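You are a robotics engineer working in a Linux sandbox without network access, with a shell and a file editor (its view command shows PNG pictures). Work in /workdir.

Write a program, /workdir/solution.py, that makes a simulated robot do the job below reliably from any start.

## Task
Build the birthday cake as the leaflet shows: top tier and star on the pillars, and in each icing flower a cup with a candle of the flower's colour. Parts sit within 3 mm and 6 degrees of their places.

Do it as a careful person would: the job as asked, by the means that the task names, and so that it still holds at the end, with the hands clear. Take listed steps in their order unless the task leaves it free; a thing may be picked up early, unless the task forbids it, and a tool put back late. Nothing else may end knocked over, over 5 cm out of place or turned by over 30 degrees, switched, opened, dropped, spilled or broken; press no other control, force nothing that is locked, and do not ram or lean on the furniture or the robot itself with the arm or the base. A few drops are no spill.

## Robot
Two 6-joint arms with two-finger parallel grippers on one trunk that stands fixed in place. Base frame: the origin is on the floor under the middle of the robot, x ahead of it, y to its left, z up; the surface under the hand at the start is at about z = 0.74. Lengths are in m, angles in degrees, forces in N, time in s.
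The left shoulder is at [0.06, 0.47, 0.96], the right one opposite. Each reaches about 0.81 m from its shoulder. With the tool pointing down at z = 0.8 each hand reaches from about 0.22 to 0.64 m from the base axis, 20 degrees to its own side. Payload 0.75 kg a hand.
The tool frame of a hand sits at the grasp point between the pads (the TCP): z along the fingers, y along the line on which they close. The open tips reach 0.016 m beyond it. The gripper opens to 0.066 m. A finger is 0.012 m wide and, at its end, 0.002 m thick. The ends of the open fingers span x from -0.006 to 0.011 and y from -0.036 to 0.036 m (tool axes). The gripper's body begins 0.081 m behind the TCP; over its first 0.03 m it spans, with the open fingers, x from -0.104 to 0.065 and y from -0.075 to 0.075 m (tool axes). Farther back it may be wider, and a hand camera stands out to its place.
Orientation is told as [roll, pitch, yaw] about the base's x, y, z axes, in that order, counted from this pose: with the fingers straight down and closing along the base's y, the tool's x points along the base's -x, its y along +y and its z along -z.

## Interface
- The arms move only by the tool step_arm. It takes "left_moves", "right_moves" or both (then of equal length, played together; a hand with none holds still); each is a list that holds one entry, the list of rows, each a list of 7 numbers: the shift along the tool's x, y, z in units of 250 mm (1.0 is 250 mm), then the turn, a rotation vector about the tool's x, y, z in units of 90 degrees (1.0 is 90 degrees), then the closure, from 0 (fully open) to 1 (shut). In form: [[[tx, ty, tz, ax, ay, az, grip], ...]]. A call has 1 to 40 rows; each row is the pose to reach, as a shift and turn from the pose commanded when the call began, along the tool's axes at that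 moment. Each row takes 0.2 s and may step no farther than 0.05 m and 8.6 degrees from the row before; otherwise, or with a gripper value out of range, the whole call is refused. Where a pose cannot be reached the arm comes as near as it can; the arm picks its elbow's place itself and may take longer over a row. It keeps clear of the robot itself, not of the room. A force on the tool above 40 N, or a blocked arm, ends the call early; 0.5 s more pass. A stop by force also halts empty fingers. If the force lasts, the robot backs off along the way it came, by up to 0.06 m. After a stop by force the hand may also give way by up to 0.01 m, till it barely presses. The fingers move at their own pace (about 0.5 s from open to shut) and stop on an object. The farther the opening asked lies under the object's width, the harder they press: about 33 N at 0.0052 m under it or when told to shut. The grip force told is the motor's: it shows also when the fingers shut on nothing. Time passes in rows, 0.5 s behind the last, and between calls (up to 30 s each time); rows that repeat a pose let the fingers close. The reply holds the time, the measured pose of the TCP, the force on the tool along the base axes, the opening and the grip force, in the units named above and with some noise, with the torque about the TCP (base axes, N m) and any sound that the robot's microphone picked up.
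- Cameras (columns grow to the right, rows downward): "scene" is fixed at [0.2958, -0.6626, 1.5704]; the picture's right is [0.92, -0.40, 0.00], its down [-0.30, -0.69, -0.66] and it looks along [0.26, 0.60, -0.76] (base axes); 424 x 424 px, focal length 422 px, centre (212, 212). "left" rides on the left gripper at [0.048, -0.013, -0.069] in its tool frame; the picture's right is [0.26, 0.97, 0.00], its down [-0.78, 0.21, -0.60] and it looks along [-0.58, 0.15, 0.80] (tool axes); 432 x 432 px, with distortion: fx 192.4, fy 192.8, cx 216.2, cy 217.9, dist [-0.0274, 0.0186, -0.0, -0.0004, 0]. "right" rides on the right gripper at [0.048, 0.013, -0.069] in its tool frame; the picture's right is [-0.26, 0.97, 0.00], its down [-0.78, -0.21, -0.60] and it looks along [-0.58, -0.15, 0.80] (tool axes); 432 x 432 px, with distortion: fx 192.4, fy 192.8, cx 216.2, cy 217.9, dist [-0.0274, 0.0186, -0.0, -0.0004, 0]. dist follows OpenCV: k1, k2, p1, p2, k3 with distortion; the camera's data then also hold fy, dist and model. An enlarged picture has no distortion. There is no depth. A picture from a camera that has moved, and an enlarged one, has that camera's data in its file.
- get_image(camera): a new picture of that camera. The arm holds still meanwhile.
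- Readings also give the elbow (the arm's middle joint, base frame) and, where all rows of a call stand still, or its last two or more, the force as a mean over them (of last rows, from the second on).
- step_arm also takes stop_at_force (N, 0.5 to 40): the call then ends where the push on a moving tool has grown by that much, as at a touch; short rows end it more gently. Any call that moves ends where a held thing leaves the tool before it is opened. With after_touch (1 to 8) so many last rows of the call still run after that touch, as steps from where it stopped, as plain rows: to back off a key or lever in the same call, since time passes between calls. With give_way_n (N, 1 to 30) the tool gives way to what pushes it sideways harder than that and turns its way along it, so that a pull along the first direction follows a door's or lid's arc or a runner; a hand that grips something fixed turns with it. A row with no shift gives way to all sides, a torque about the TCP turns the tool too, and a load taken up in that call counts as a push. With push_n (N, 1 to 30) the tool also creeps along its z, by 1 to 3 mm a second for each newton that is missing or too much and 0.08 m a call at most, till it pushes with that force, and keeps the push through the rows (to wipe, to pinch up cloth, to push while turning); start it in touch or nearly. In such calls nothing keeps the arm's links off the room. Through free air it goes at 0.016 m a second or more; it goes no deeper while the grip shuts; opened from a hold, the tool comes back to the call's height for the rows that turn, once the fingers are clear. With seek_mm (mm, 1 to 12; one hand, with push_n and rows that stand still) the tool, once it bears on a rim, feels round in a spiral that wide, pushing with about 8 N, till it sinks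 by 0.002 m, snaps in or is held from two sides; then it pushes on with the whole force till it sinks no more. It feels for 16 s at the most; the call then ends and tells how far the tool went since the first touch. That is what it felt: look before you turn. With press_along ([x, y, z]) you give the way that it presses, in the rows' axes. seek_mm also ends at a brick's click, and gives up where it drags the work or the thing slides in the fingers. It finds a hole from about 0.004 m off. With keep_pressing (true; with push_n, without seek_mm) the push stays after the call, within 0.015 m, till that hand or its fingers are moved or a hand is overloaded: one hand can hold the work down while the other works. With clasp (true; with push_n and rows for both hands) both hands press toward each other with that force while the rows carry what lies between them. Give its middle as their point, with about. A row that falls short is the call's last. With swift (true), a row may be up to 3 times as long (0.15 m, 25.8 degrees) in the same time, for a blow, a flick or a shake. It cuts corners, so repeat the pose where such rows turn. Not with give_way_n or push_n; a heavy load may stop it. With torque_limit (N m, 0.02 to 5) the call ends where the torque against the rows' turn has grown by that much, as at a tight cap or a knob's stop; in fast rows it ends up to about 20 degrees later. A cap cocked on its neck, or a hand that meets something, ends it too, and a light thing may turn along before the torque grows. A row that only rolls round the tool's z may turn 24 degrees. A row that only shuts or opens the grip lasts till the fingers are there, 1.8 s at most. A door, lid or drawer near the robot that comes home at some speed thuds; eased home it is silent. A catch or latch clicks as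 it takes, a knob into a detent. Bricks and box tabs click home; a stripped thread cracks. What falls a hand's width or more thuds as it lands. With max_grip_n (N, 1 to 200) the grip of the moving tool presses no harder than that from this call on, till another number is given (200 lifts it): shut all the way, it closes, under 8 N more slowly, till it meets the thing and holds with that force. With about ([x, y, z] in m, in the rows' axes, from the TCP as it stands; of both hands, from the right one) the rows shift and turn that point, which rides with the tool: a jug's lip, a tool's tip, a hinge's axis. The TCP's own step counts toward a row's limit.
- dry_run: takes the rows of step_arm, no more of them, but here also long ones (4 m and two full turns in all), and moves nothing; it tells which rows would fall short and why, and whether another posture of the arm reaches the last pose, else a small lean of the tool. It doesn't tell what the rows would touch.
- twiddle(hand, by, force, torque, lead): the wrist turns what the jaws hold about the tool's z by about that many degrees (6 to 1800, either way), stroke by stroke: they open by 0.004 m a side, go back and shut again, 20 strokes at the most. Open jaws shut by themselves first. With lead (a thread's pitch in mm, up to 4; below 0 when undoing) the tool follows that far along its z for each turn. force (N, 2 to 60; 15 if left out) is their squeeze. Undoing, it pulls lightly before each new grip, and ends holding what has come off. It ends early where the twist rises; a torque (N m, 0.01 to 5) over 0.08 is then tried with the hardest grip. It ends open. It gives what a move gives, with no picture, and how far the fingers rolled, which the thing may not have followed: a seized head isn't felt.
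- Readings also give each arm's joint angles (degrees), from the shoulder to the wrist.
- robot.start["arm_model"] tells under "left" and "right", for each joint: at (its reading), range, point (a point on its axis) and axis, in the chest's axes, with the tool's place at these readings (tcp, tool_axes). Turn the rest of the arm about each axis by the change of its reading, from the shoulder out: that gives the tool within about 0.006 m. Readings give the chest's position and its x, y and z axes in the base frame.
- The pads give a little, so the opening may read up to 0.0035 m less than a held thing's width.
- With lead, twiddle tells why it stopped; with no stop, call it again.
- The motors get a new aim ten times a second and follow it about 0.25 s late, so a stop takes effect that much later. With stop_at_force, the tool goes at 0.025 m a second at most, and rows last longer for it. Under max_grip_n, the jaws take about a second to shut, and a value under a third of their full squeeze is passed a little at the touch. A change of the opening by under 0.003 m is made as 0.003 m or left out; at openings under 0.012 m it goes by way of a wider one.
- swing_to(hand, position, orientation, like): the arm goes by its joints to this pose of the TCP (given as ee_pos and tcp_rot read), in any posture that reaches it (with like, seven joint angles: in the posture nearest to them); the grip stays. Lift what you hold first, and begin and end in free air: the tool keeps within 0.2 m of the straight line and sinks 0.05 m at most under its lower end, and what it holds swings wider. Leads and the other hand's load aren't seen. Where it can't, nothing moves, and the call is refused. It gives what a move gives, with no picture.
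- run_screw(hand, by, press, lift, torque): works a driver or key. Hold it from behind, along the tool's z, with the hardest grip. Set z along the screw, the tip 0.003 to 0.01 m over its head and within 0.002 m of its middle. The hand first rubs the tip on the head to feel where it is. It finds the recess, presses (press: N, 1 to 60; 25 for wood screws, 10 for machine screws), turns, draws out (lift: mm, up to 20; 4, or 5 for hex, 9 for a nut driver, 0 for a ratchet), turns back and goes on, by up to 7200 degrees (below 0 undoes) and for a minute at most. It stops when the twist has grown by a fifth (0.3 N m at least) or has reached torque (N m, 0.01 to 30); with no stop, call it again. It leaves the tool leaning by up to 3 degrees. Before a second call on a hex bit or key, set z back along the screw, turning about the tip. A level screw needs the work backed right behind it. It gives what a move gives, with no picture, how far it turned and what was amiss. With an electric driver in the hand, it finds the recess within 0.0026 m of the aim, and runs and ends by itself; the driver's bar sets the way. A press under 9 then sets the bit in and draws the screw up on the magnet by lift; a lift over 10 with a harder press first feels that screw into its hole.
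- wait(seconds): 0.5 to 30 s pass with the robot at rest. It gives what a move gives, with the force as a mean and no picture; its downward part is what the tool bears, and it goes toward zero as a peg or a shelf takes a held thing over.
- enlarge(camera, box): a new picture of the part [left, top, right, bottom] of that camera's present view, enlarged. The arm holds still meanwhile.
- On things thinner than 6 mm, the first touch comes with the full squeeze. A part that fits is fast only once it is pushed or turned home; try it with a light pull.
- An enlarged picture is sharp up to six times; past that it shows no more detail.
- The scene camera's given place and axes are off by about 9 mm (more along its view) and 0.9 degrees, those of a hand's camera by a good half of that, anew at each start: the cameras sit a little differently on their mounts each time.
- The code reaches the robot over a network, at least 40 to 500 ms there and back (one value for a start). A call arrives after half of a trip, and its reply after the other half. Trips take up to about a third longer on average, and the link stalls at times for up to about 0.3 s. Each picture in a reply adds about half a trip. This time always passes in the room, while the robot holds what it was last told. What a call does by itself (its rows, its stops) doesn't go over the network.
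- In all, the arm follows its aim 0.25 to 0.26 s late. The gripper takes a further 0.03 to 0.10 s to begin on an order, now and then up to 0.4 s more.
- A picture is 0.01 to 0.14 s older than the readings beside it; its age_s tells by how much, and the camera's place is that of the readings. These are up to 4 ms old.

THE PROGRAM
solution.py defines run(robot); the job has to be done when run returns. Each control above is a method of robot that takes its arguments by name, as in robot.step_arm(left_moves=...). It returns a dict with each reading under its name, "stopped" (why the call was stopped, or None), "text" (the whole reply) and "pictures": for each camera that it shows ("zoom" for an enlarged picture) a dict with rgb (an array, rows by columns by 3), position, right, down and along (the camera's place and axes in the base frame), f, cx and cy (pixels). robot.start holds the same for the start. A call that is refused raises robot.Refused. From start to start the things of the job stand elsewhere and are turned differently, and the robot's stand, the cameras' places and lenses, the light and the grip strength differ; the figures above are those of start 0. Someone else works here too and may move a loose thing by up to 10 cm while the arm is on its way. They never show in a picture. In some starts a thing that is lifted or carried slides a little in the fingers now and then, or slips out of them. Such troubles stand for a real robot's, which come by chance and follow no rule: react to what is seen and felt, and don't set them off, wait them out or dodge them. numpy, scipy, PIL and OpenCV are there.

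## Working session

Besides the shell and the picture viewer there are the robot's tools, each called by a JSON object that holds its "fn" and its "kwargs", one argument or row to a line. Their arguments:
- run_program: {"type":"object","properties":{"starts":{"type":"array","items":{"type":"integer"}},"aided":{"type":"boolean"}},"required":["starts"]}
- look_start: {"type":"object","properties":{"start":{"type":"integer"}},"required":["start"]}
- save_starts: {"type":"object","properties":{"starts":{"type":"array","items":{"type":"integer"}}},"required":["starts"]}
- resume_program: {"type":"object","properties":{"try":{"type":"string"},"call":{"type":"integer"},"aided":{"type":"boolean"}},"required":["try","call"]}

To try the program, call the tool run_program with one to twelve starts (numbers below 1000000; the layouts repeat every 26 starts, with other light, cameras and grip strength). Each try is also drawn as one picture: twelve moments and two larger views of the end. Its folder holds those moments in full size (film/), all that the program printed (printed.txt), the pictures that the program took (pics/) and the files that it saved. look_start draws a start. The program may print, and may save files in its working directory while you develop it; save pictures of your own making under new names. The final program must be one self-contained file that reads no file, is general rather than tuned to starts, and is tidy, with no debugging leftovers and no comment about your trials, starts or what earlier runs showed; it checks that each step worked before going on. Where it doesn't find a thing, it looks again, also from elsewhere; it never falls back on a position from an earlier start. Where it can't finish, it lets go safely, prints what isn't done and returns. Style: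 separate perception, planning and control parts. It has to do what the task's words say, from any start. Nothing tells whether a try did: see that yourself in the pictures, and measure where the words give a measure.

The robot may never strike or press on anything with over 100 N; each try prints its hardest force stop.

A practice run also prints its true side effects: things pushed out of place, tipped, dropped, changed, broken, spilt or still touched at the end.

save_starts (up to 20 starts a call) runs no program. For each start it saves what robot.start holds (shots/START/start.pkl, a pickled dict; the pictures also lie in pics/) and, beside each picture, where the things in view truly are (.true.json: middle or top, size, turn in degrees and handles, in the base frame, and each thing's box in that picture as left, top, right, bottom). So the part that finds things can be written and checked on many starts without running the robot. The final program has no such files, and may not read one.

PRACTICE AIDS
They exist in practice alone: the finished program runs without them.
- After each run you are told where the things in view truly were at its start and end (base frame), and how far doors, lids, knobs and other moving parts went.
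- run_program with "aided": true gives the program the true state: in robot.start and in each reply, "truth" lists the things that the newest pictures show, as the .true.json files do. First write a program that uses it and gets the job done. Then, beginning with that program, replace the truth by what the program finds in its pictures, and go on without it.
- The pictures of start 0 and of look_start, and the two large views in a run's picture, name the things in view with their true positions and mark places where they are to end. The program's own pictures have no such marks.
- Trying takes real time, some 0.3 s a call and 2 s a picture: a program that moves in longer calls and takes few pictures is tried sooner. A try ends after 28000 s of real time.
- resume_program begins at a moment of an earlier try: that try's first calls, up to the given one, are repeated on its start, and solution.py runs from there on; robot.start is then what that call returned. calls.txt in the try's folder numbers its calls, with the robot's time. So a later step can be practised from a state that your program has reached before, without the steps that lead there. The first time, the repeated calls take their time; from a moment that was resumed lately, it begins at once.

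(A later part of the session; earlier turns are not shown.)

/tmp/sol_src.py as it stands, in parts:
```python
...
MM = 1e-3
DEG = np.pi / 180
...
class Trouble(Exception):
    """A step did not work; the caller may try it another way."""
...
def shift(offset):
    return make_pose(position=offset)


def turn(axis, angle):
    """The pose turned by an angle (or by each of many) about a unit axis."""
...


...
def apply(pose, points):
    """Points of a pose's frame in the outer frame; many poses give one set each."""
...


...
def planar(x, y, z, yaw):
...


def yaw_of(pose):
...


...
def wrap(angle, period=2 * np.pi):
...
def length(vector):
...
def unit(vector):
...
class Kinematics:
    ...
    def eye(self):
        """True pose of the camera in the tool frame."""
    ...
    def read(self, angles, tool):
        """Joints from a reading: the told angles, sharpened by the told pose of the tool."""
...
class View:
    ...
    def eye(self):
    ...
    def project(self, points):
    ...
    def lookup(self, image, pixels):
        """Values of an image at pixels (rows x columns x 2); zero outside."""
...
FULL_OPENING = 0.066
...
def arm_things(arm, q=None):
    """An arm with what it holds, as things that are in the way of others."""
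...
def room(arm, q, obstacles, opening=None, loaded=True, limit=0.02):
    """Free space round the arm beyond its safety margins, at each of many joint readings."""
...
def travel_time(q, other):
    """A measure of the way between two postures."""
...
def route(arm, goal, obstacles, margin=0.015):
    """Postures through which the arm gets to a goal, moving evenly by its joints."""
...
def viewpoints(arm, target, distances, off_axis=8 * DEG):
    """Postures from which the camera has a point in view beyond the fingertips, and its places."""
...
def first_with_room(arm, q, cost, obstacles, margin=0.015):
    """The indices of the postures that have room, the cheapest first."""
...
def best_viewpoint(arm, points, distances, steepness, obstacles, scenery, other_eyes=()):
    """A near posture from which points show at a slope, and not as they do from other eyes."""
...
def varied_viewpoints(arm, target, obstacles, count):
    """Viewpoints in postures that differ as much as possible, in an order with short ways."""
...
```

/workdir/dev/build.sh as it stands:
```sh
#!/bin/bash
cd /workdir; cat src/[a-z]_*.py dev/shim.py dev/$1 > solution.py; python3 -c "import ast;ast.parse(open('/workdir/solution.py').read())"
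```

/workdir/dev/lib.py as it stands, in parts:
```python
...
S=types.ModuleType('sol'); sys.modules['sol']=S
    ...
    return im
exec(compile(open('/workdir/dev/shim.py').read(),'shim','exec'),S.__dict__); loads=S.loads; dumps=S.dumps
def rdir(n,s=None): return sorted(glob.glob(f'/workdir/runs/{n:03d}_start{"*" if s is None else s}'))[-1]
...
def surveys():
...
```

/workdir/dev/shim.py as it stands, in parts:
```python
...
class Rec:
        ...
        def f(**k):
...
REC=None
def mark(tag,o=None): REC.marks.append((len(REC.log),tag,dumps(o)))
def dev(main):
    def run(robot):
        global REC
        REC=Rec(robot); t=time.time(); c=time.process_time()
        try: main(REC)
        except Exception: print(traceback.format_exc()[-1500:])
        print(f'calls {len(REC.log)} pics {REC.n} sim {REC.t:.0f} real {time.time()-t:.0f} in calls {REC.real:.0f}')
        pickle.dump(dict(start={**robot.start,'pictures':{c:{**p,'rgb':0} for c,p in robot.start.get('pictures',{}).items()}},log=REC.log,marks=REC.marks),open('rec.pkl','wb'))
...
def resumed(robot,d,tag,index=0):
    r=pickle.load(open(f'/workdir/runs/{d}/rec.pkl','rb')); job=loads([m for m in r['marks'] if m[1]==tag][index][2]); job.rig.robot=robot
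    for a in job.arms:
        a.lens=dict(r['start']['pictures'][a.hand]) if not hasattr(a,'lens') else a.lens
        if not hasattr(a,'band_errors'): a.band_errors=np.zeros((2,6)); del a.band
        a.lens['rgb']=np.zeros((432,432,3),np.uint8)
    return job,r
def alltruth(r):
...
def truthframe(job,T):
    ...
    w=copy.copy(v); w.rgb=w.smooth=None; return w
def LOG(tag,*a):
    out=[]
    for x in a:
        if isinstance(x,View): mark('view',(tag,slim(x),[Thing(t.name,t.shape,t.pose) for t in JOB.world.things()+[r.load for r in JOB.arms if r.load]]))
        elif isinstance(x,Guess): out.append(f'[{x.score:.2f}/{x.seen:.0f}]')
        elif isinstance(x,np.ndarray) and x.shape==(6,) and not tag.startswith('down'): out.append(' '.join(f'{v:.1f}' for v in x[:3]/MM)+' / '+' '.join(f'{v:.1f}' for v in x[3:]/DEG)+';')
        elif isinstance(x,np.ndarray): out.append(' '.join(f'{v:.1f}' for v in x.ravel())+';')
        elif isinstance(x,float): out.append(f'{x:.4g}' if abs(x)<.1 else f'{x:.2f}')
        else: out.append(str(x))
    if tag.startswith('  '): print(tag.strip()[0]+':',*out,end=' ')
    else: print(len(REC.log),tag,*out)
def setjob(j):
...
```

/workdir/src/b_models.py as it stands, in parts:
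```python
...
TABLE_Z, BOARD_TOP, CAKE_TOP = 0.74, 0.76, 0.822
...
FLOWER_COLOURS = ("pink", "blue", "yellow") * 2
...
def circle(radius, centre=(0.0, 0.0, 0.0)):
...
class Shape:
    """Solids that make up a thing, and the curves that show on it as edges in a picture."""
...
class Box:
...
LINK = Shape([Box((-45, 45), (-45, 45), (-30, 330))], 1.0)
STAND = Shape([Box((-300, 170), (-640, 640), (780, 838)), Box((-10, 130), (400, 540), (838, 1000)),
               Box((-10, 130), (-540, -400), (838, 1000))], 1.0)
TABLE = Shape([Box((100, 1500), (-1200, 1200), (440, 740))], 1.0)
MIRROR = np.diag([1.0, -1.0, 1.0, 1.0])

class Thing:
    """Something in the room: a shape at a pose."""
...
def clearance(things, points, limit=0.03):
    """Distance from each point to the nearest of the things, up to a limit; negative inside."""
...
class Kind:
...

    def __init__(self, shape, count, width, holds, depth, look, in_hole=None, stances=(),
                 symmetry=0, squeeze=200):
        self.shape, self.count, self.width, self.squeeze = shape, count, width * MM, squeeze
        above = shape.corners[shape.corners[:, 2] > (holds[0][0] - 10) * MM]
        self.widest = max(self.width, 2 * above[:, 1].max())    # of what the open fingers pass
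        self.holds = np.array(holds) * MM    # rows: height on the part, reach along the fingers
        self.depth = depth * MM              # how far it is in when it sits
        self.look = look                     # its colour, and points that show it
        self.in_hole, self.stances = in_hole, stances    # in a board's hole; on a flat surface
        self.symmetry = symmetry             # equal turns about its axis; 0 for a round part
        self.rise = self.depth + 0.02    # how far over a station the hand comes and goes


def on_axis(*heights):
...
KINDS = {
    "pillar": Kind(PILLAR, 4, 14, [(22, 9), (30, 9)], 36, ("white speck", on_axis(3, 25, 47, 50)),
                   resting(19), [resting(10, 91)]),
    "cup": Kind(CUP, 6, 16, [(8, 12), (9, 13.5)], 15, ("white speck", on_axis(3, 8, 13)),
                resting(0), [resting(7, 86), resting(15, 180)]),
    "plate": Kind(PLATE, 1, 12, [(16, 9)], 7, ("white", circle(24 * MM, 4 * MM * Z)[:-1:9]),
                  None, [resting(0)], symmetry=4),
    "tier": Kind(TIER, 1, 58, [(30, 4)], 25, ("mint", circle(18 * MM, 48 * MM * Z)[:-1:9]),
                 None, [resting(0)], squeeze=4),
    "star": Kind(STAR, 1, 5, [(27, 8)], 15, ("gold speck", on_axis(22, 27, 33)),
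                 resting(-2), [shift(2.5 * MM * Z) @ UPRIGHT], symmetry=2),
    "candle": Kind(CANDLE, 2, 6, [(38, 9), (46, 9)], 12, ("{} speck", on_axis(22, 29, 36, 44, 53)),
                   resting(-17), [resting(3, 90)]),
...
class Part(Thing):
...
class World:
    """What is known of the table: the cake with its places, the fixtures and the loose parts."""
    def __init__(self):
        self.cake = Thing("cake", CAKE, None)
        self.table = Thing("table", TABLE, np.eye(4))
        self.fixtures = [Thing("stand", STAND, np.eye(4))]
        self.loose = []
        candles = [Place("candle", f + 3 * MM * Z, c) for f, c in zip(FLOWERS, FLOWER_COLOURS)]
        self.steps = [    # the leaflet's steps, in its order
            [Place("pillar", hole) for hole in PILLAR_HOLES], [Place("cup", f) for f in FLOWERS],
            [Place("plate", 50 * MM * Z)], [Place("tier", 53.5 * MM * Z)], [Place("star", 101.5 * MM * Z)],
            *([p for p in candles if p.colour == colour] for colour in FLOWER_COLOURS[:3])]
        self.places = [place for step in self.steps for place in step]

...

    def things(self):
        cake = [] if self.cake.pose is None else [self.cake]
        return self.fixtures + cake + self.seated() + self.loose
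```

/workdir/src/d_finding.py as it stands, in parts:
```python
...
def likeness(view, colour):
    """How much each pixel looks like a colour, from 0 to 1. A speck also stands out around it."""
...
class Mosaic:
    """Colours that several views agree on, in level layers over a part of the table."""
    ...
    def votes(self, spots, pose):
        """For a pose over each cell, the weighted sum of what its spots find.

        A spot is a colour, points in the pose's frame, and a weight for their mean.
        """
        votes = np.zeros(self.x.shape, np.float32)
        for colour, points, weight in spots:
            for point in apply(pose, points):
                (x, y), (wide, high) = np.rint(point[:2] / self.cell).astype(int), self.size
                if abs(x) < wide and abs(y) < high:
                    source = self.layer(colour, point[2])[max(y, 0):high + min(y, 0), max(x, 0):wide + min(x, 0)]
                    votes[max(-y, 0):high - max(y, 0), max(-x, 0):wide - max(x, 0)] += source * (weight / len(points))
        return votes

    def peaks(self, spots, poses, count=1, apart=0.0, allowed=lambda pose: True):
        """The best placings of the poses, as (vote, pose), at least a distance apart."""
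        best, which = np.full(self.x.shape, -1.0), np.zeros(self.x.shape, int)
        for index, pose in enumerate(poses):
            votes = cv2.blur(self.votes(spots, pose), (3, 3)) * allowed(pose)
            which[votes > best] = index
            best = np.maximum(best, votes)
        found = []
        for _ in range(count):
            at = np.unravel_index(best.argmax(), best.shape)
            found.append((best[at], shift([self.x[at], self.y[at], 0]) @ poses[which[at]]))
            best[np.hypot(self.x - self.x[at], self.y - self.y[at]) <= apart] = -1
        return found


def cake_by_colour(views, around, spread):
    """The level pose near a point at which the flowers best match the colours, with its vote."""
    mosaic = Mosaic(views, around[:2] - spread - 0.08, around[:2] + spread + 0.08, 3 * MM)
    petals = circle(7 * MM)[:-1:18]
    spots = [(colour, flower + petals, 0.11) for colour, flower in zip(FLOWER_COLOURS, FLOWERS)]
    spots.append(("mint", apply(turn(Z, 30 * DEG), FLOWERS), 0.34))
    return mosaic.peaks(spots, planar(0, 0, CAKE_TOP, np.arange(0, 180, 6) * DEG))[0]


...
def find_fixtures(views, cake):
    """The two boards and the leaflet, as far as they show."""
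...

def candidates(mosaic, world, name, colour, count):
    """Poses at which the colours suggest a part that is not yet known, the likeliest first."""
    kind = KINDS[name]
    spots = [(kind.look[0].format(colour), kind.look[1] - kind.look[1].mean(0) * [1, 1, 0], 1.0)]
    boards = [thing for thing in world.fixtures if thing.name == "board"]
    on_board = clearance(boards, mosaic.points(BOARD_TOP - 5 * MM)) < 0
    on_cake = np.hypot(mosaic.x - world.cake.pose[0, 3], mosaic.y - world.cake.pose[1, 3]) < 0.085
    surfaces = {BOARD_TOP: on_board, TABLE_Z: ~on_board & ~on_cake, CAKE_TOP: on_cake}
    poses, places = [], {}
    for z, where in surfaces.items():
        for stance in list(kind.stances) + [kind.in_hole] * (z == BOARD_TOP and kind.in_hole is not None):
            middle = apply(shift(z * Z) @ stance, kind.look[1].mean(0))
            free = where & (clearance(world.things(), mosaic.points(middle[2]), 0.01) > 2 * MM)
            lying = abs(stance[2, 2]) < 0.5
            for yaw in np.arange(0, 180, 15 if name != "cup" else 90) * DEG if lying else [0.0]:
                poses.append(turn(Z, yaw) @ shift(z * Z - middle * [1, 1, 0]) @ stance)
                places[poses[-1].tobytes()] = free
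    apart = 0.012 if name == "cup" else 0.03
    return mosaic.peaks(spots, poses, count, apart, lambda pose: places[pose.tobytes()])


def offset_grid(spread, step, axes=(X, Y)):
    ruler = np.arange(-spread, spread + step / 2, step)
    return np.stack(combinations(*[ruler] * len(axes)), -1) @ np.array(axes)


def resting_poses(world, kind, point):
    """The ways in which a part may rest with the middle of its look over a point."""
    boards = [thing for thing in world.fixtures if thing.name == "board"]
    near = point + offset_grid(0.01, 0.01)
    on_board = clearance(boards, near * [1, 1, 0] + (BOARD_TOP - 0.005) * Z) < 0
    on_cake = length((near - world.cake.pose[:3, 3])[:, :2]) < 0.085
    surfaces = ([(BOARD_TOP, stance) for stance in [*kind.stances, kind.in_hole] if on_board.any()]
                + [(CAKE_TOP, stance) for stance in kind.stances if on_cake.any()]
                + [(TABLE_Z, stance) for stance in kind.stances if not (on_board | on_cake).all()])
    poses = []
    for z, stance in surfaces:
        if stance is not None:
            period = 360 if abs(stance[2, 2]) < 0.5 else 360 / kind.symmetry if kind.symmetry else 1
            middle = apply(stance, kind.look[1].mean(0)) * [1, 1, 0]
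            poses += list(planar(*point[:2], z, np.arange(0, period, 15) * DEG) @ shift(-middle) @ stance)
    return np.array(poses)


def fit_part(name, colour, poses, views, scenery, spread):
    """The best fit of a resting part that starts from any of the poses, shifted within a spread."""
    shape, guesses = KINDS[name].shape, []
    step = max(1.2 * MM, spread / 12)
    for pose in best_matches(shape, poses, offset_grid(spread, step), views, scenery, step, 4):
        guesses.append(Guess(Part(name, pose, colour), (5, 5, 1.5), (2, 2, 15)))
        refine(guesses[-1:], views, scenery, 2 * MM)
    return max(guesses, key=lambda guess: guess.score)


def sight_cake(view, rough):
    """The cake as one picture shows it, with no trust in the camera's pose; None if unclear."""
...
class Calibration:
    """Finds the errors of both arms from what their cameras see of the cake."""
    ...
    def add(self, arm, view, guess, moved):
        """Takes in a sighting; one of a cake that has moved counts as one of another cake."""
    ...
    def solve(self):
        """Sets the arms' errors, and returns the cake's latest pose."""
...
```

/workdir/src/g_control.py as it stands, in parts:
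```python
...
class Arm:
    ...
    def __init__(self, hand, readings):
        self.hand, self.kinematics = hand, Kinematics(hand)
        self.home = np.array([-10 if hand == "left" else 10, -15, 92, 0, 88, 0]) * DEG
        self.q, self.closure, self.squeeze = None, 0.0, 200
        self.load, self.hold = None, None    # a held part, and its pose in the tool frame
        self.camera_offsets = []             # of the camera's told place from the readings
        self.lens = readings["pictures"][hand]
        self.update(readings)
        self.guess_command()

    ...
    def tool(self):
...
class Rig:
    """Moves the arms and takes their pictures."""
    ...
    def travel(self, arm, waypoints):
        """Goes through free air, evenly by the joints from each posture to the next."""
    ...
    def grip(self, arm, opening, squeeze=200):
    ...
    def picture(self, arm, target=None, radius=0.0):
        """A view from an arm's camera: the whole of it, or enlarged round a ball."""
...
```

View /workdir/pics/o.png

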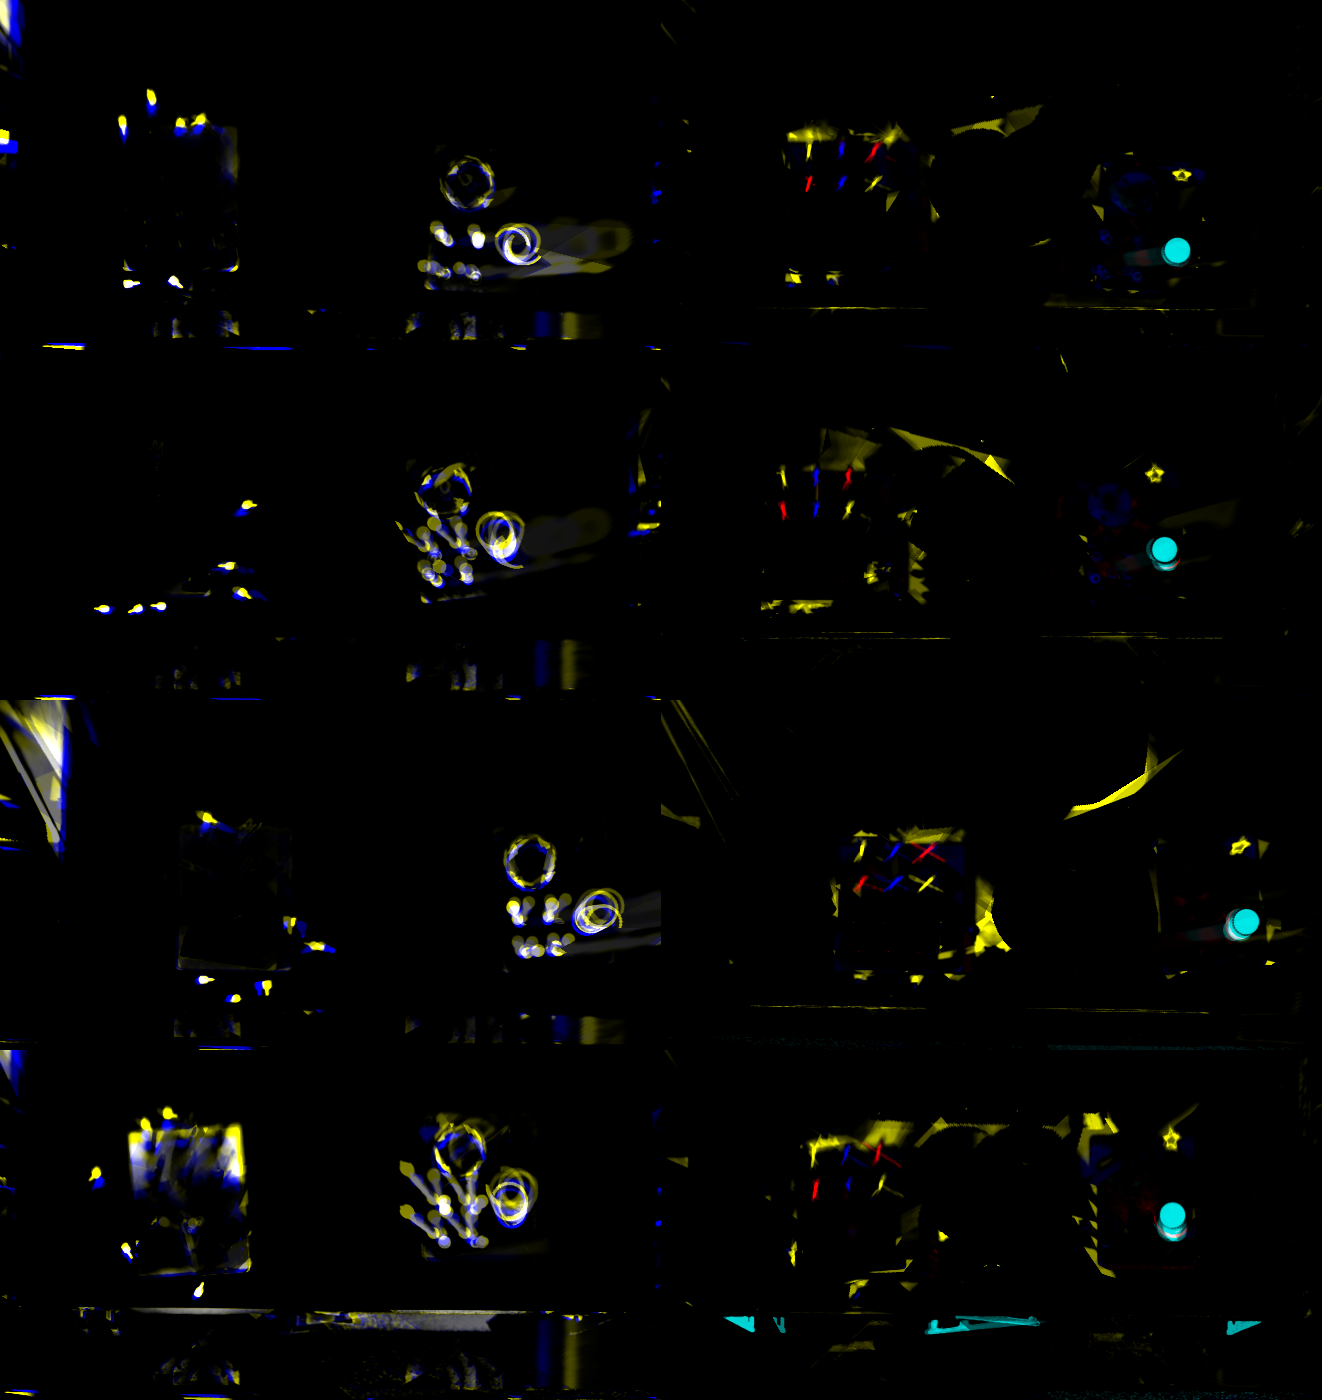

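```bash
cd /workdir; cp -r src /workdir/dev/src_v1; python3 - <<'EOF'
import re
p='src/b_models.py'; s=open(p).read()
s=s.replace('''STAND = Shape([Box((-300, 170), (-640, 640), (780, 838)), Box((-10, 130), (400, 540), (838, 1000)),
               Box((-10, 130), (-540, -400), (838, 1000))], 1.0)
TABLE = Shape([Box((100, 1500), (-1200, 1200), (440, 740))], 1.0)
''','''STAND = Shape([Box((-300, 170), (-640, 640), (780, 838))], 1.0)
SHOULDERS = Shape([Box((-10, 130), span, (838, 1000)) for span in ((400, 540), (-540, -400))], 1.0)
TABLE = Shape([Box((100, 1500), (-1200, 1200), (440, 740))], 1.0)
LOW_THINGS = Shape([Box((170, 1200), (-800, 800), (700, 860))], 1.0)    # room for all but the leaflet
BACKDROP = Shape([Box((130, 730), (-800, 800), (700, 1030))], 1.0)      # for that, behind the cake
''')
s=s.replace('''        self.fixtures = [Thing("stand", STAND, np.eye(4))]
        self.loose = []
''','''        self.fixtures = [Thing("stand", STAND, np.eye(4)), Thing("shoulders", SHOULDERS, np.eye(4))]
        self.loose = []
        self.unseen = [Thing("low things", LOW_THINGS, np.eye(4))]    # room that may hold unknown things
''')
s=s.replace('''    def things(self):
        cake =''','''    def named(self, *names):
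        return [thing for thing in self.things() if thing.name in names]

    def parts_for(self, place):
        return [part for part in self.loose if (part.name, part.colour) == (place.name, place.colour)]

    def missing(self, place):
        """How many of the parts that belong in places like this one are not known."""
        alike = [p for p in self.places if (p.name, p.colour) == (place.name, place.colour)]
        return sum(p.part is None for p in alike) - len(self.parts_for(place))

    def things(self):
        cake =''')
s=s.replace('''def __init__(self, shape, count, width, holds, depth, look, in_hole=None, stances=(),
                 symmetry=0, squeeze=200):
        self.shape, self.count, self.width, self.squeeze = shape, count, width * MM, squeeze''','''def __init__(self, shape, width, holds, depth, look, in_hole=None, stances=(), symmetry=0, squeeze=200):
        self.shape, self.width, self.squeeze = shape, width * MM, squeeze''')
for a,b in (('PILLAR, 4, 14','PILLAR, 14'),('CUP, 6, 16','CUP, 16'),('PLATE, 1, 12','PLATE, 12'),('TIER, 1, 58','TIER, 58'),('STAR, 1, 5','STAR, 5'),('CANDLE, 2, 6','CANDLE, 6')): s=s.replace(a,b)
open(p,'w').write(s)

p='src/d_finding.py'; s=open(p).read()
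a=s.index('    def peaks(self'); b=s.index('def cake_by_colour')
s=s[:a]+'''    def footprint(self, things):
        """Mask of the cells under things."""
        mask = np.zeros(self.x.shape, np.uint8)
        for thing in things:
            cells = (apply(thing.pose, thing.shape.corners)[:, :2] - self.low) / self.cell
            cv2.fillConvexPoly(mask, cv2.convexHull(cells.astype(np.int32)), 1)
        return mask > 0

    def above_halo(self, votes, radius):
        """How far votes stand above those on a ring round them."""
        ring = np.rint(circle(radius / self.cell)[:-1:6, :2]).astype(int)
        pad = np.abs(ring).max()
        wide, (rows, columns) = np.pad(votes, pad, mode="edge"), votes.shape
        return votes - sum(wide[y:y + rows, x:x + columns] for x, y in ring + pad) * (1.3 / len(ring))

    def peaks(self, poses, votes, count=1, apart=0.0):
        """The best placings of the poses by their votes, as (vote, pose), a distance apart."""
        best, which = np.full(self.x.shape, -1.0), np.zeros(self.x.shape, int)
        for index, own in enumerate(votes):
            which[own > best] = index
            best = np.maximum(best, own)
        found = []
        for _ in range(count):
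            at = np.unravel_index(best.argmax(), best.shape)
            found.append((best[at], shift([self.x[at], self.y[at], 0]) @ poses[which[at]]))
            best[np.hypot(self.x - self.x[at], self.y - self.y[at]) <= apart] = -1
        return found

    def matches(self, spots, poses, count=1, apart=0.0):
        return self.peaks(poses, (self.votes(spots, pose) for pose in poses), count, apart)


'''+s[b:]
s=s.replace('''source * (weight / len(points))
        return votes''','''source * (weight / len(points))
        return cv2.blur(votes, (3, 3))''')
s=s.replace('mosaic.peaks(spots,','mosaic.matches(spots,')
a=s.index('def candidates('); b=s.index('def offset_grid')
s=s[:a]+'''def candidates(views, world, name, colour, low, high, fallen=False):
    """Points at which the colours suggest a part that is not yet known, the likeliest first.

    Only a part that may have fallen is sought on the cake too, and in every stance.
    """
    kind, (look, shown) = KINDS[name], KINDS[name].look
    known = [t for t in world.things() if t.name not in ("board", "shoulders") + ("cake",) * fallen]
    mosaic = Mosaic(views, low, high, ignored=known)
    on_board, at_cake = mosaic.footprint(world.named("board")), mosaic.footprint([world.cake])
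    stances = list(kind.stances) if fallen or name in ("cup", "plate", "tier") else []
    ways = [(BOARD_TOP, stance, on_board) for stance in stances + [kind.in_hole] if stance is not None]
    ways += [(TABLE_Z, stance, ~on_board) for stance in stances]
    ways += [(CAKE_TOP, stance, at_cake) for stance in stances * fallen]
    poses, allowed = [], []
    for z, stance, where in ways:
        long = abs(stance[2, 2]) < 0.5 and np.ptp(shown[:, 2]) > 0.02
        centred = shift(-apply(stance, shown.mean(0)) * [1, 1, 0]) @ stance
        for yaw in np.arange(0, 180, 15 if long else 180) * DEG:
            poses.append(planar(0, 0, z, yaw) @ centred)
            allowed.append(where)
    across = np.ptp(kind.shape.corners[:, 0])
    votes = (mosaic.above_halo(mosaic.votes([(look.format(colour), shown, 1.0)], pose), across + 8 * MM) * where
             for pose, where in zip(poses, allowed))
    return [(vote, apply(pose, shown.mean(0)))
            for vote, pose in mosaic.peaks(poses, votes, 12, max(across, 0.016)) if vote > 0.04]


def colour_of(candle, views):
    """The colour of a candle's stripes."""
    points = apply(candle.pose, on_axis(*range(20, 55)))
    shares = [sum(view.lookup(likeness(view, f"{colour} speck"), view.project(points[None])).mean()
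                  for view in views) for colour in FLOWER_COLOURS[:3]]
    LOG('  colours', np.array(shares) * 10)
    return FLOWER_COLOURS[np.argmax(shares)]


'''+s[b:]
s=s.replace('''    boards = [thing for thing in world.fixtures if thing.name == "board"]
    near = point + offset_grid(0.01, 0.01)
    on_board = clearance(boards, near''','''    near = point + offset_grid(0.01, 0.01)
    on_board = clearance(world.named("board"), near''')
open(p,'w').write(s)
EOF
cat > src/h_scout.py <<'EOF'


# ======================================================================================
# The job: getting about, and looking for things
# ======================================================================================

class Pilot:
    """Leads the arms through the free room."""

    def __init__(self, rig, world):
        self.rig, self.world = rig, world

    def obstacles(self, arm, without=()):
        things = self.world.things() + self.world.unseen + arm_things(self.rig.other(arm))
        return [self.world.table] + [thing for thing in things if thing not in without]

    def go(self, arm, goal):
        """Goes to a posture; the other arm makes way if it has to."""
        if np.abs(goal - arm.q).max() > 1 * DEG:
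            try:
                way = route(arm, goal, self.obstacles(arm))
            except Trouble:
                other = self.rig.other(arm)
                self.rig.travel(other, route(other, other.home, self.obstacles(other)))
                way = route(arm, goal, self.obstacles(arm))
            self.rig.travel(arm, way)

    def go_home(self, arm):
        self.go(arm, arm.home)

    def face(self, arm, target, distances):
        """Brings the camera to look steeply down at a point."""
        q, eyes = viewpoints(arm, target, distances)
        cost = travel_time(q, arm.q) + 2 * np.maximum(0, 0.8 - unit(eyes - target)[:, 2])
        for best in first_with_room(arm, q, cost, self.obstacles(arm)):
            return self.go(arm, q[best])
        raise Trouble(f"the {arm.hand} camera cannot be brought to look there")

    def watch(self, arm, points, steepness, other_eyes=(), distances=(0.15, 0.19, 0.24)):
        """Brings the camera to where points show well, and not as they do from other eyes."""
        scenery = self.world.things() + arm_things(self.rig.other(arm))[:3]
        self.go(arm, best_viewpoint(arm, points, distances, steepness, self.obstacles(arm), scenery, other_eyes))

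    def nearest_arm(self, point):
        """The arm on the side of a point; the other one is sent out of its way."""
        arm = min(self.rig.arms, key=lambda arm: length(arm.kinematics.shoulder - point))
        if length(self.rig.other(arm).tool[:3, 3] - point) < 0.35:
            self.go_home(self.rig.other(arm))
        return arm


class Scout:
    """Finds the things on the table, and finds them again."""

    def __init__(self, pilot):
        self.pilot, self.rig, self.world = pilot, pilot.rig, pilot.world

    def calibrate(self):
        """Finds the cake, and learns the errors of both arms by looking at it from all sides."""
        pilot, cake, (left, right) = self.pilot, self.world.cake, self.rig.arms
        calibration = Calibration(self.rig.arms)
        for arm in self.rig.arms:
            self.rig.grip(arm, FULL_OPENING)
            pilot.go_home(arm)
        self.search_cake(right, calibration)
        self.world.unseen.append(Thing("backdrop", BACKDROP, shift(X * cake.pose[0, 3])))
        for arm, wanted in ((right, 9), (left, 10), (right, 1)):
            got = 0
            for _ in range(3):
                for q in varied_viewpoints(arm, cake.pose[:3, 3], pilot.obstacles(arm), wanted - got):
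                    pilot.go(arm, q)
                    view = self.rig.picture(arm, cake.pose[:3, 3], 0.11)
                    got += self.take_sighting(arm, calibration, view, cake.pose[:3, 3], 0.06)
                if got >= 0.8 * wanted:
                    break
                self.search_cake(arm, calibration)
            else:
                raise Trouble(f"the {arm.hand} arm could not be calibrated")
            LOG('calibrated', arm.hand, got, len(calibration.cakes))
            pilot.go_home(arm)

    def search_cake(self, arm, calibration):
        for x, y in ((0.42, -0.1), (0.54, -0.08), (0.45, 0.08), (0.45, -0.28), (0.32, 0.0), (0.62, 0.1)):
            target = np.array([x, y, CAKE_TOP])
            self.pilot.face(arm, target, (0.3, 0.36))
            if self.take_sighting(arm, calibration, self.rig.picture(arm), target, 0.25):
                return
        raise Trouble("the cake was not found")

    def take_sighting(self, arm, calibration, view, around, spread):
        cake = self.world.cake
        match, rough = cake_by_colour([view], around, spread)
        if cake.pose is not None and abs(wrap(yaw_of(rough) - yaw_of(cake.pose))) > np.pi / 2:
            rough = rough @ turn(Z, np.pi)
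        guess = sight_cake(view, rough) if match > 0.35 else None
        if guess:
            earlier = sum(sighting[0] is arm for sighting in calibration.sightings)
            allowed = max(0.012, 0.05 - 0.01 * earlier)
            moved = cake.pose is None or length(guess.thing.pose[:3, 3] - cake.pose[:3, 3]) > allowed
            calibration.add(arm, view, guess, moved)
            cake.pose = calibration.solve()
        return guess is not None

    def overview(self, points, distances=(0.3, 0.36)):
        """Views from above of those of the points that a camera can be brought to."""
        views = []
        for point in points:
            target = np.r_[point[:2], BOARD_TOP]
            arm = self.pilot.nearest_arm(target)
            try:
                self.pilot.face(arm, target, distances)
            except Trouble:
                continue
            views.append(self.rig.picture(arm))
        return views

    def survey(self):
        """Looks over the table on both sides of the cake, and examines every part that shows."""
        world = self.world
        views = self.overview([world.cake.pose[:3, 3] + [x, y * side, 0] for side in (1, -1)
                               for x, y in ((-0.16, 0.33), (0.0, 0.2), (0.0, 0.46), (0.16, 0.33))])
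        LOG('survey', *views)
        world.fixtures += find_fixtures(views, world.cake)
        LOG('fixtures', *[f.name for f in world.fixtures[2:]])
        if world.named("leaflet"):
            world.unseen = world.unseen[:1]
        for step in sorted(world.steps, key=lambda step: -step[0].kind.shape.radius):
            self.gather(step[0], views, (0.17, -0.7), (0.9, 0.7))

    def gather(self, place, views, low, high, fallen=False):
        """Examines what looks like a missing part for a place, till none is missing."""
        misses = 0
        for vote, point in candidates(views, self.world, place.name, place.colour, low, high, fallen):
            if self.world.missing(place) <= 0 or misses == 4:
                break
            if clearance(self.world.loose, point) > 2 * MM:
                part = self.examine(place.name, point)
                LOG('examined', place, float(vote), point / MM, part and part.colour, part is not None)
                if part:
                    self.world.loose.append(part)
                misses += part is None

    def examine(self, name, point, spread=0.012):
        """The part that close views from two or three sides show at a point, or None."""
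        kind, world, views = KINDS[name], self.world, []
        arm = self.pilot.nearest_arm(point)
        for steepness in (0.8, 0.7, 0.55):
            try:
                self.pilot.watch(arm, point[None] + 5 * MM * Z, steepness, [view.eye for view in views])
            except Trouble:
                return None
            views.append(self.rig.picture(arm, point, kind.shape.radius + spread))
            if len(views) > 1:
                guess = fit_part(name, resting_poses(world, kind, point), views, world.things(), spread)
                LOG('  fit', guess)
                if not 0.4 < guess.score < 0.7:
                    break
        part = guess.thing
        LOG('examine', *views, extra=[part])
        if guess.score < 0.55 or clearance(world.loose, part.centre) < 2 * MM:
            return None
        part.colour = colour_of(part, views) if name == "candle" else None
        return part
EOF
git -C /workdir status >/dev/null 2>&1; mv src/h_job.py dev/old_h_job.py; mv src/i_handling.py dev/old_i_handling.py
sed -i 's/def fit_part(name, colour, poses/def fit_part(name, poses/; s/Guess(Part(name, pose, colour), (5, 5, 1.5)/Guess(Part(name, pose), (5, 5, 1.5)/' src/d_finding.py
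cat > src/j_job.py <<'EOF'


class Job:
    def __init__(self, robot):
        self.rig, self.world = Rig(robot), World()
        self.pilot = Pilot(self.rig, self.world)
        self.scout = Scout(self.pilot)
EOF
python3 - <<'EOF'
p='/workdir/dev/shim.py'; s=open(p).read()
s=s.replace("def LOG(tag,*a):","def LOG(tag,*a,extra=()):\n    if REC is None: return").replace("JOB.world.things()+[r.load for r in JOB.arms if r.load]]","JOB.world.things()+list(extra)+[r.load for r in JOB.rig.arms if r.load]]")
s=s.replace("    else: print(len(REC.log),tag,*out)","    elif out: print(len(REC.log),tag,*out)")
s=s.replace("""    for a in job.arms:
        a.lens=dict(r['start']['pictures'][a.hand]) if not hasattr(a,'lens') else a.lens
        if not hasattr(a,'band_errors'): a.band_errors=np.zeros((2,6)); del a.band
        a.lens['rgb']=np.zeros((432,432,3),np.uint8)
    return job,r""","""    setjob(job); return job,r""")
s=s.replace("""        print(f'calls {len""","""        sys.stdout=out; open('full.txt','w').write(buf.getvalue()); print(''.join(l for l in buf.getvalue().splitlines(True) if l.startswith(('#','   !','Traceback')) or 'Error' in l)[-700:])
        print(f'calls {len""").replace("REC=Rec(robot); t=time.time(); c=time.process_time()","REC=Rec(robot); t=time.time(); c=time.process_time(); out=sys.stdout; sys.stdout=buf=io.StringIO()")
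open(p,'w').write(s)
p='/workdir/src/g_control.py'; s=open(p).read()
s=s.replace('''self.lens = readings["pictures"][hand]''','''self.lens = readings["pictures"][hand]''')
open(p,'w').write(s)
p='/workdir/dev/lib.py'; s=open(p).read()
open(p,'w').write(s)
EOF
cat > dev/x4.py <<'EOF'
def main(robot):
    job=Job(robot); setjob(job); job.scout.calibrate(); mark('calibrated',job)
    job.scout.survey()
    for a in job.rig.arms: job.pilot.go_home(a)
    mark('surveyed',job); print('# missing',{str(s[0]):job.world.missing(s[0]) for s in job.world.steps if job.world.missing(s[0])},[f.name for f in job.world.fixtures[2:]])
run=dev(main)
EOF
cd dev; cat > t4.py <<'EOF'
from lib import *
S.Job=type('Job',(),{})
for r,job,V,Zs in surveys():
    T=alltruth(r); F=truthframe(job,T); w=World(); w.cake.pose=job.world.cake.pose; t=time.time()
    w.fixtures+=find_fixtures(V,w.cake); print(r['dir'][-7:])
    for st in sorted(w.steps,key=lambda s:-s[0].kind.shape.radius):
        pl=st[0]; key=pl.colour+' s' if pl.colour else pl.name
        C=candidates(V,w,pl.name,pl.colour,(.17,-.7),(.9,.7)); tr=np.array([apply(F,np.array(t['centre'])) for t in T if key in t['name']]); out=''
        for i,(v,p) in enumerate(C[:len(st)+3]):
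            d=length((tr-p)[:,:2]).min()/MM if len(tr) else 99
            out+=f' {v:.2f}'+(f'({d:.0f})' if d<15 else '?')
            z=dict(pillar=.779,candle=.743,star=.758,plate=.76,tier=.76).get(pl.name)
            if i<len(st) and z: w.loose.append(Part(pl.name,planar(*p[:2],z,0)))
        print('  ',key,out,end=' |')
    print(round(time.time()-t,1))
EOF
python3 t4.py
```

```text
start18
   plate  0.91(13) 0.58? 0.54? 0.40? |   pillar  0.88(2) 0.66(7) 0.61? 0.59(1) 0.52? 0.52? 0.45? |   tier  0.94(4) |   pink s  0.65(0) 0.64(2) 0.20? 0.19(15) 0.12? |   blue s  0.62? 0.56(1) 0.19? 0.15? 0.11? |   yellow s  0.61(1) 0.59? 0.30? 0.28? 0.21? |   star  0.77(2) |   cup  0.95(8) 0.94(10) 0.94? 0.92(2) 0.86(13) 0.84(7) 0.71? 0.71(8) 0.62? |5.3
_start1
   plate  0.90? 0.43? 0.28? 0.23? |   pillar  0.73(2) 0.71(6) 0.70? 0.62(5) 0.59(1) 0.50? 0.44? |   tier  0.96(4) |   pink s  0.67(1) 0.57(1) 0.12? 0.09? 0.08? |   blue s  0.62? 0.54(2) 0.19(15) 0.13? 0.12? |   yellow s  0.64(0) 0.49? 0.33? 0.19? 0.17? |   star  0.93(3) |   cup  0.96? 0.96(5) 0.96(5) 0.95(4) 0.93(6) 0.89(7) 0.73? 0.70? 0.55? |4.8
start14
   plate  0.94? 0.53? 0.38? 0.35? |   pillar  0.86(5) 0.84(5) 0.84(6) 0.72(7) 0.56? 0.46? 0.42? |   tier  0.96(2) |   pink s  0.78(1) 0.70(2) 0.26? 0.15? 0.14? |   blue s  0.65? 0.65(1) 0.19? 0.19? 0.13? |   yellow s  0.69? 0.63(1) 0.31? 0.28? 0.26? |   star  0.93(2) |   cup  0.96(8) 0.93(3) 0.90(4) 0.90(9) 0.85(2) 0.84? 0.83? 0.79(8) 0.55(10) |4.8
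start23
   plate  0.86? 0.55? 0.54? 0.43? |   pillar  0.86(5) 0.85(5) 0.85(2) 0.76(1) 0.54? 0.54? 0.42(15) |   tier  0.96(3) 0.51? 0.42? 0.39? |   pink s  0.73(1) 0.54(0) 0.30? 0.22? 0.16? |   blue s  0.40(2) 0.34(2) 0.14? 0.10? 0.08? |   yellow s  0.53(2) 0.48? 0.23? 0.20? 0.20? |   star  0.96(1) |   cup  0.94(6) 0.93(7) 0.93(5) 0.92(10) 0.76? 0.73(12) 0.71? 0.67? 0.65? |5.0
_start4
   plate  0.86? 0.46? 0.43? 0.37? |   pillar  0.81(5) 0.80(6) 0.77(4) 0.73(5) 0.47? 0.42(14) 0.40? |   tier  0.95(15) 0.40? 0.31? 0.27? |   pink s  0.50(9) 0.46(2) 0.23? 0.14? 0.14? |   blue s  0.32(3) 0.29(1) 0.13? 0.11? 0.11? |   yellow s  0.44(2) 0.29? 0.26? 0.20? 0.17? |   star  0.10? 0.04? |   cup  0.95(6) 0.90(6) 0.87(4) 0.85(11) 0.79? 0.64? 0.60(1) 0.57? 0.57? |4.9
_start7
   plate  0.92(14) 0.49? 0.42? 0.42? |   pillar  0.83(2) 0.81(3) 0.71(3) 0.67(7) 0.58? 0.58? 0.42? |   tier  0.96(1) 0.45? 0.41? 0.31? |   pink s  0.68(1) 0.62(3) 0.25? 0.23? 0.17? |   blue s  0.64(2) 0.54(1) 0.19(15) 0.16? 0.12? |   yellow s  0.69(2) 0.56? 0.20? 0.19? 0.17? |   star  0.95(3) |   cup  0.95? 0.95(5) 0.95(8) 0.90(1) 0.90(4) 0.83(11) 0.74? 0.69? 0.60? |4.7
```

```bash
cd /workdir; sed -i 's/("white", circle(24 \* MM, 4 \* MM \* Z)\[:-1:9\])/("white", circle(43 * MM, 4 * MM * Z)[:-1:6])/; s/("mint", circle(18 \* MM, 48 \* MM \* Z)\[:-1:9\])/("mint", circle(25 * MM, 48 * MM * Z)[:-1:9])/' src/b_models.py; cd dev; python3 t4.py | cut -c1-150; ./build.sh x4.py
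```

```text
start18
   plate  0.89(2) 0.47? 0.26? 0.24? |   pillar  0.88(2) 0.66(7) 0.61? 0.59(1) 0.52? 0.52? 0.45? |   tier  0.54(4) |   pink s  0.65(0) 0.64(2) 0.20? 0.
_start1
   plate  0.88(1) 0.17? 0.16? 0.12? |   pillar  0.74(2) 0.71(6) 0.62(5) 0.59(1) 0.50? 0.44? 0.43? |   tier  0.66(11) |   pink s  0.67(1) 0.57(1) 0.12?
start14
   plate  0.92(2) 0.47? 0.36? 0.21? |   pillar  0.86(5) 0.84(5) 0.84(6) 0.72(7) 0.56? 0.46? 0.42? |   tier  0.80(11) 0.11? |   pink s  0.78(1) 0.70(2)
start23
   plate  0.86(1) 0.48? 0.26? 0.25? |   pillar  0.86(5) 0.85(2) 0.85(2) 0.76(1) 0.54? 0.54? 0.42(15) |   tier  0.77(7) 0.40? 0.33? 0.30? |   pink s  0
_start4
   plate  0.86(2) 0.44? 0.35? 0.35? |   pillar  0.83(3) 0.81(6) 0.80(6) 0.77(4) 0.47? 0.44(14) 0.42(14) |   tier  0.78(6) 0.27? 0.27? 0.24? |   pink s
_start7
   plate  0.89(1) 0.46? 0.29? 0.28? |   pillar  0.83(2) 0.80(3) 0.71(3) 0.67(7) 0.58? 0.58? 0.42? |   tier  0.63(5) 0.37? 0.32? 0.28? |   pink s  0.68
```

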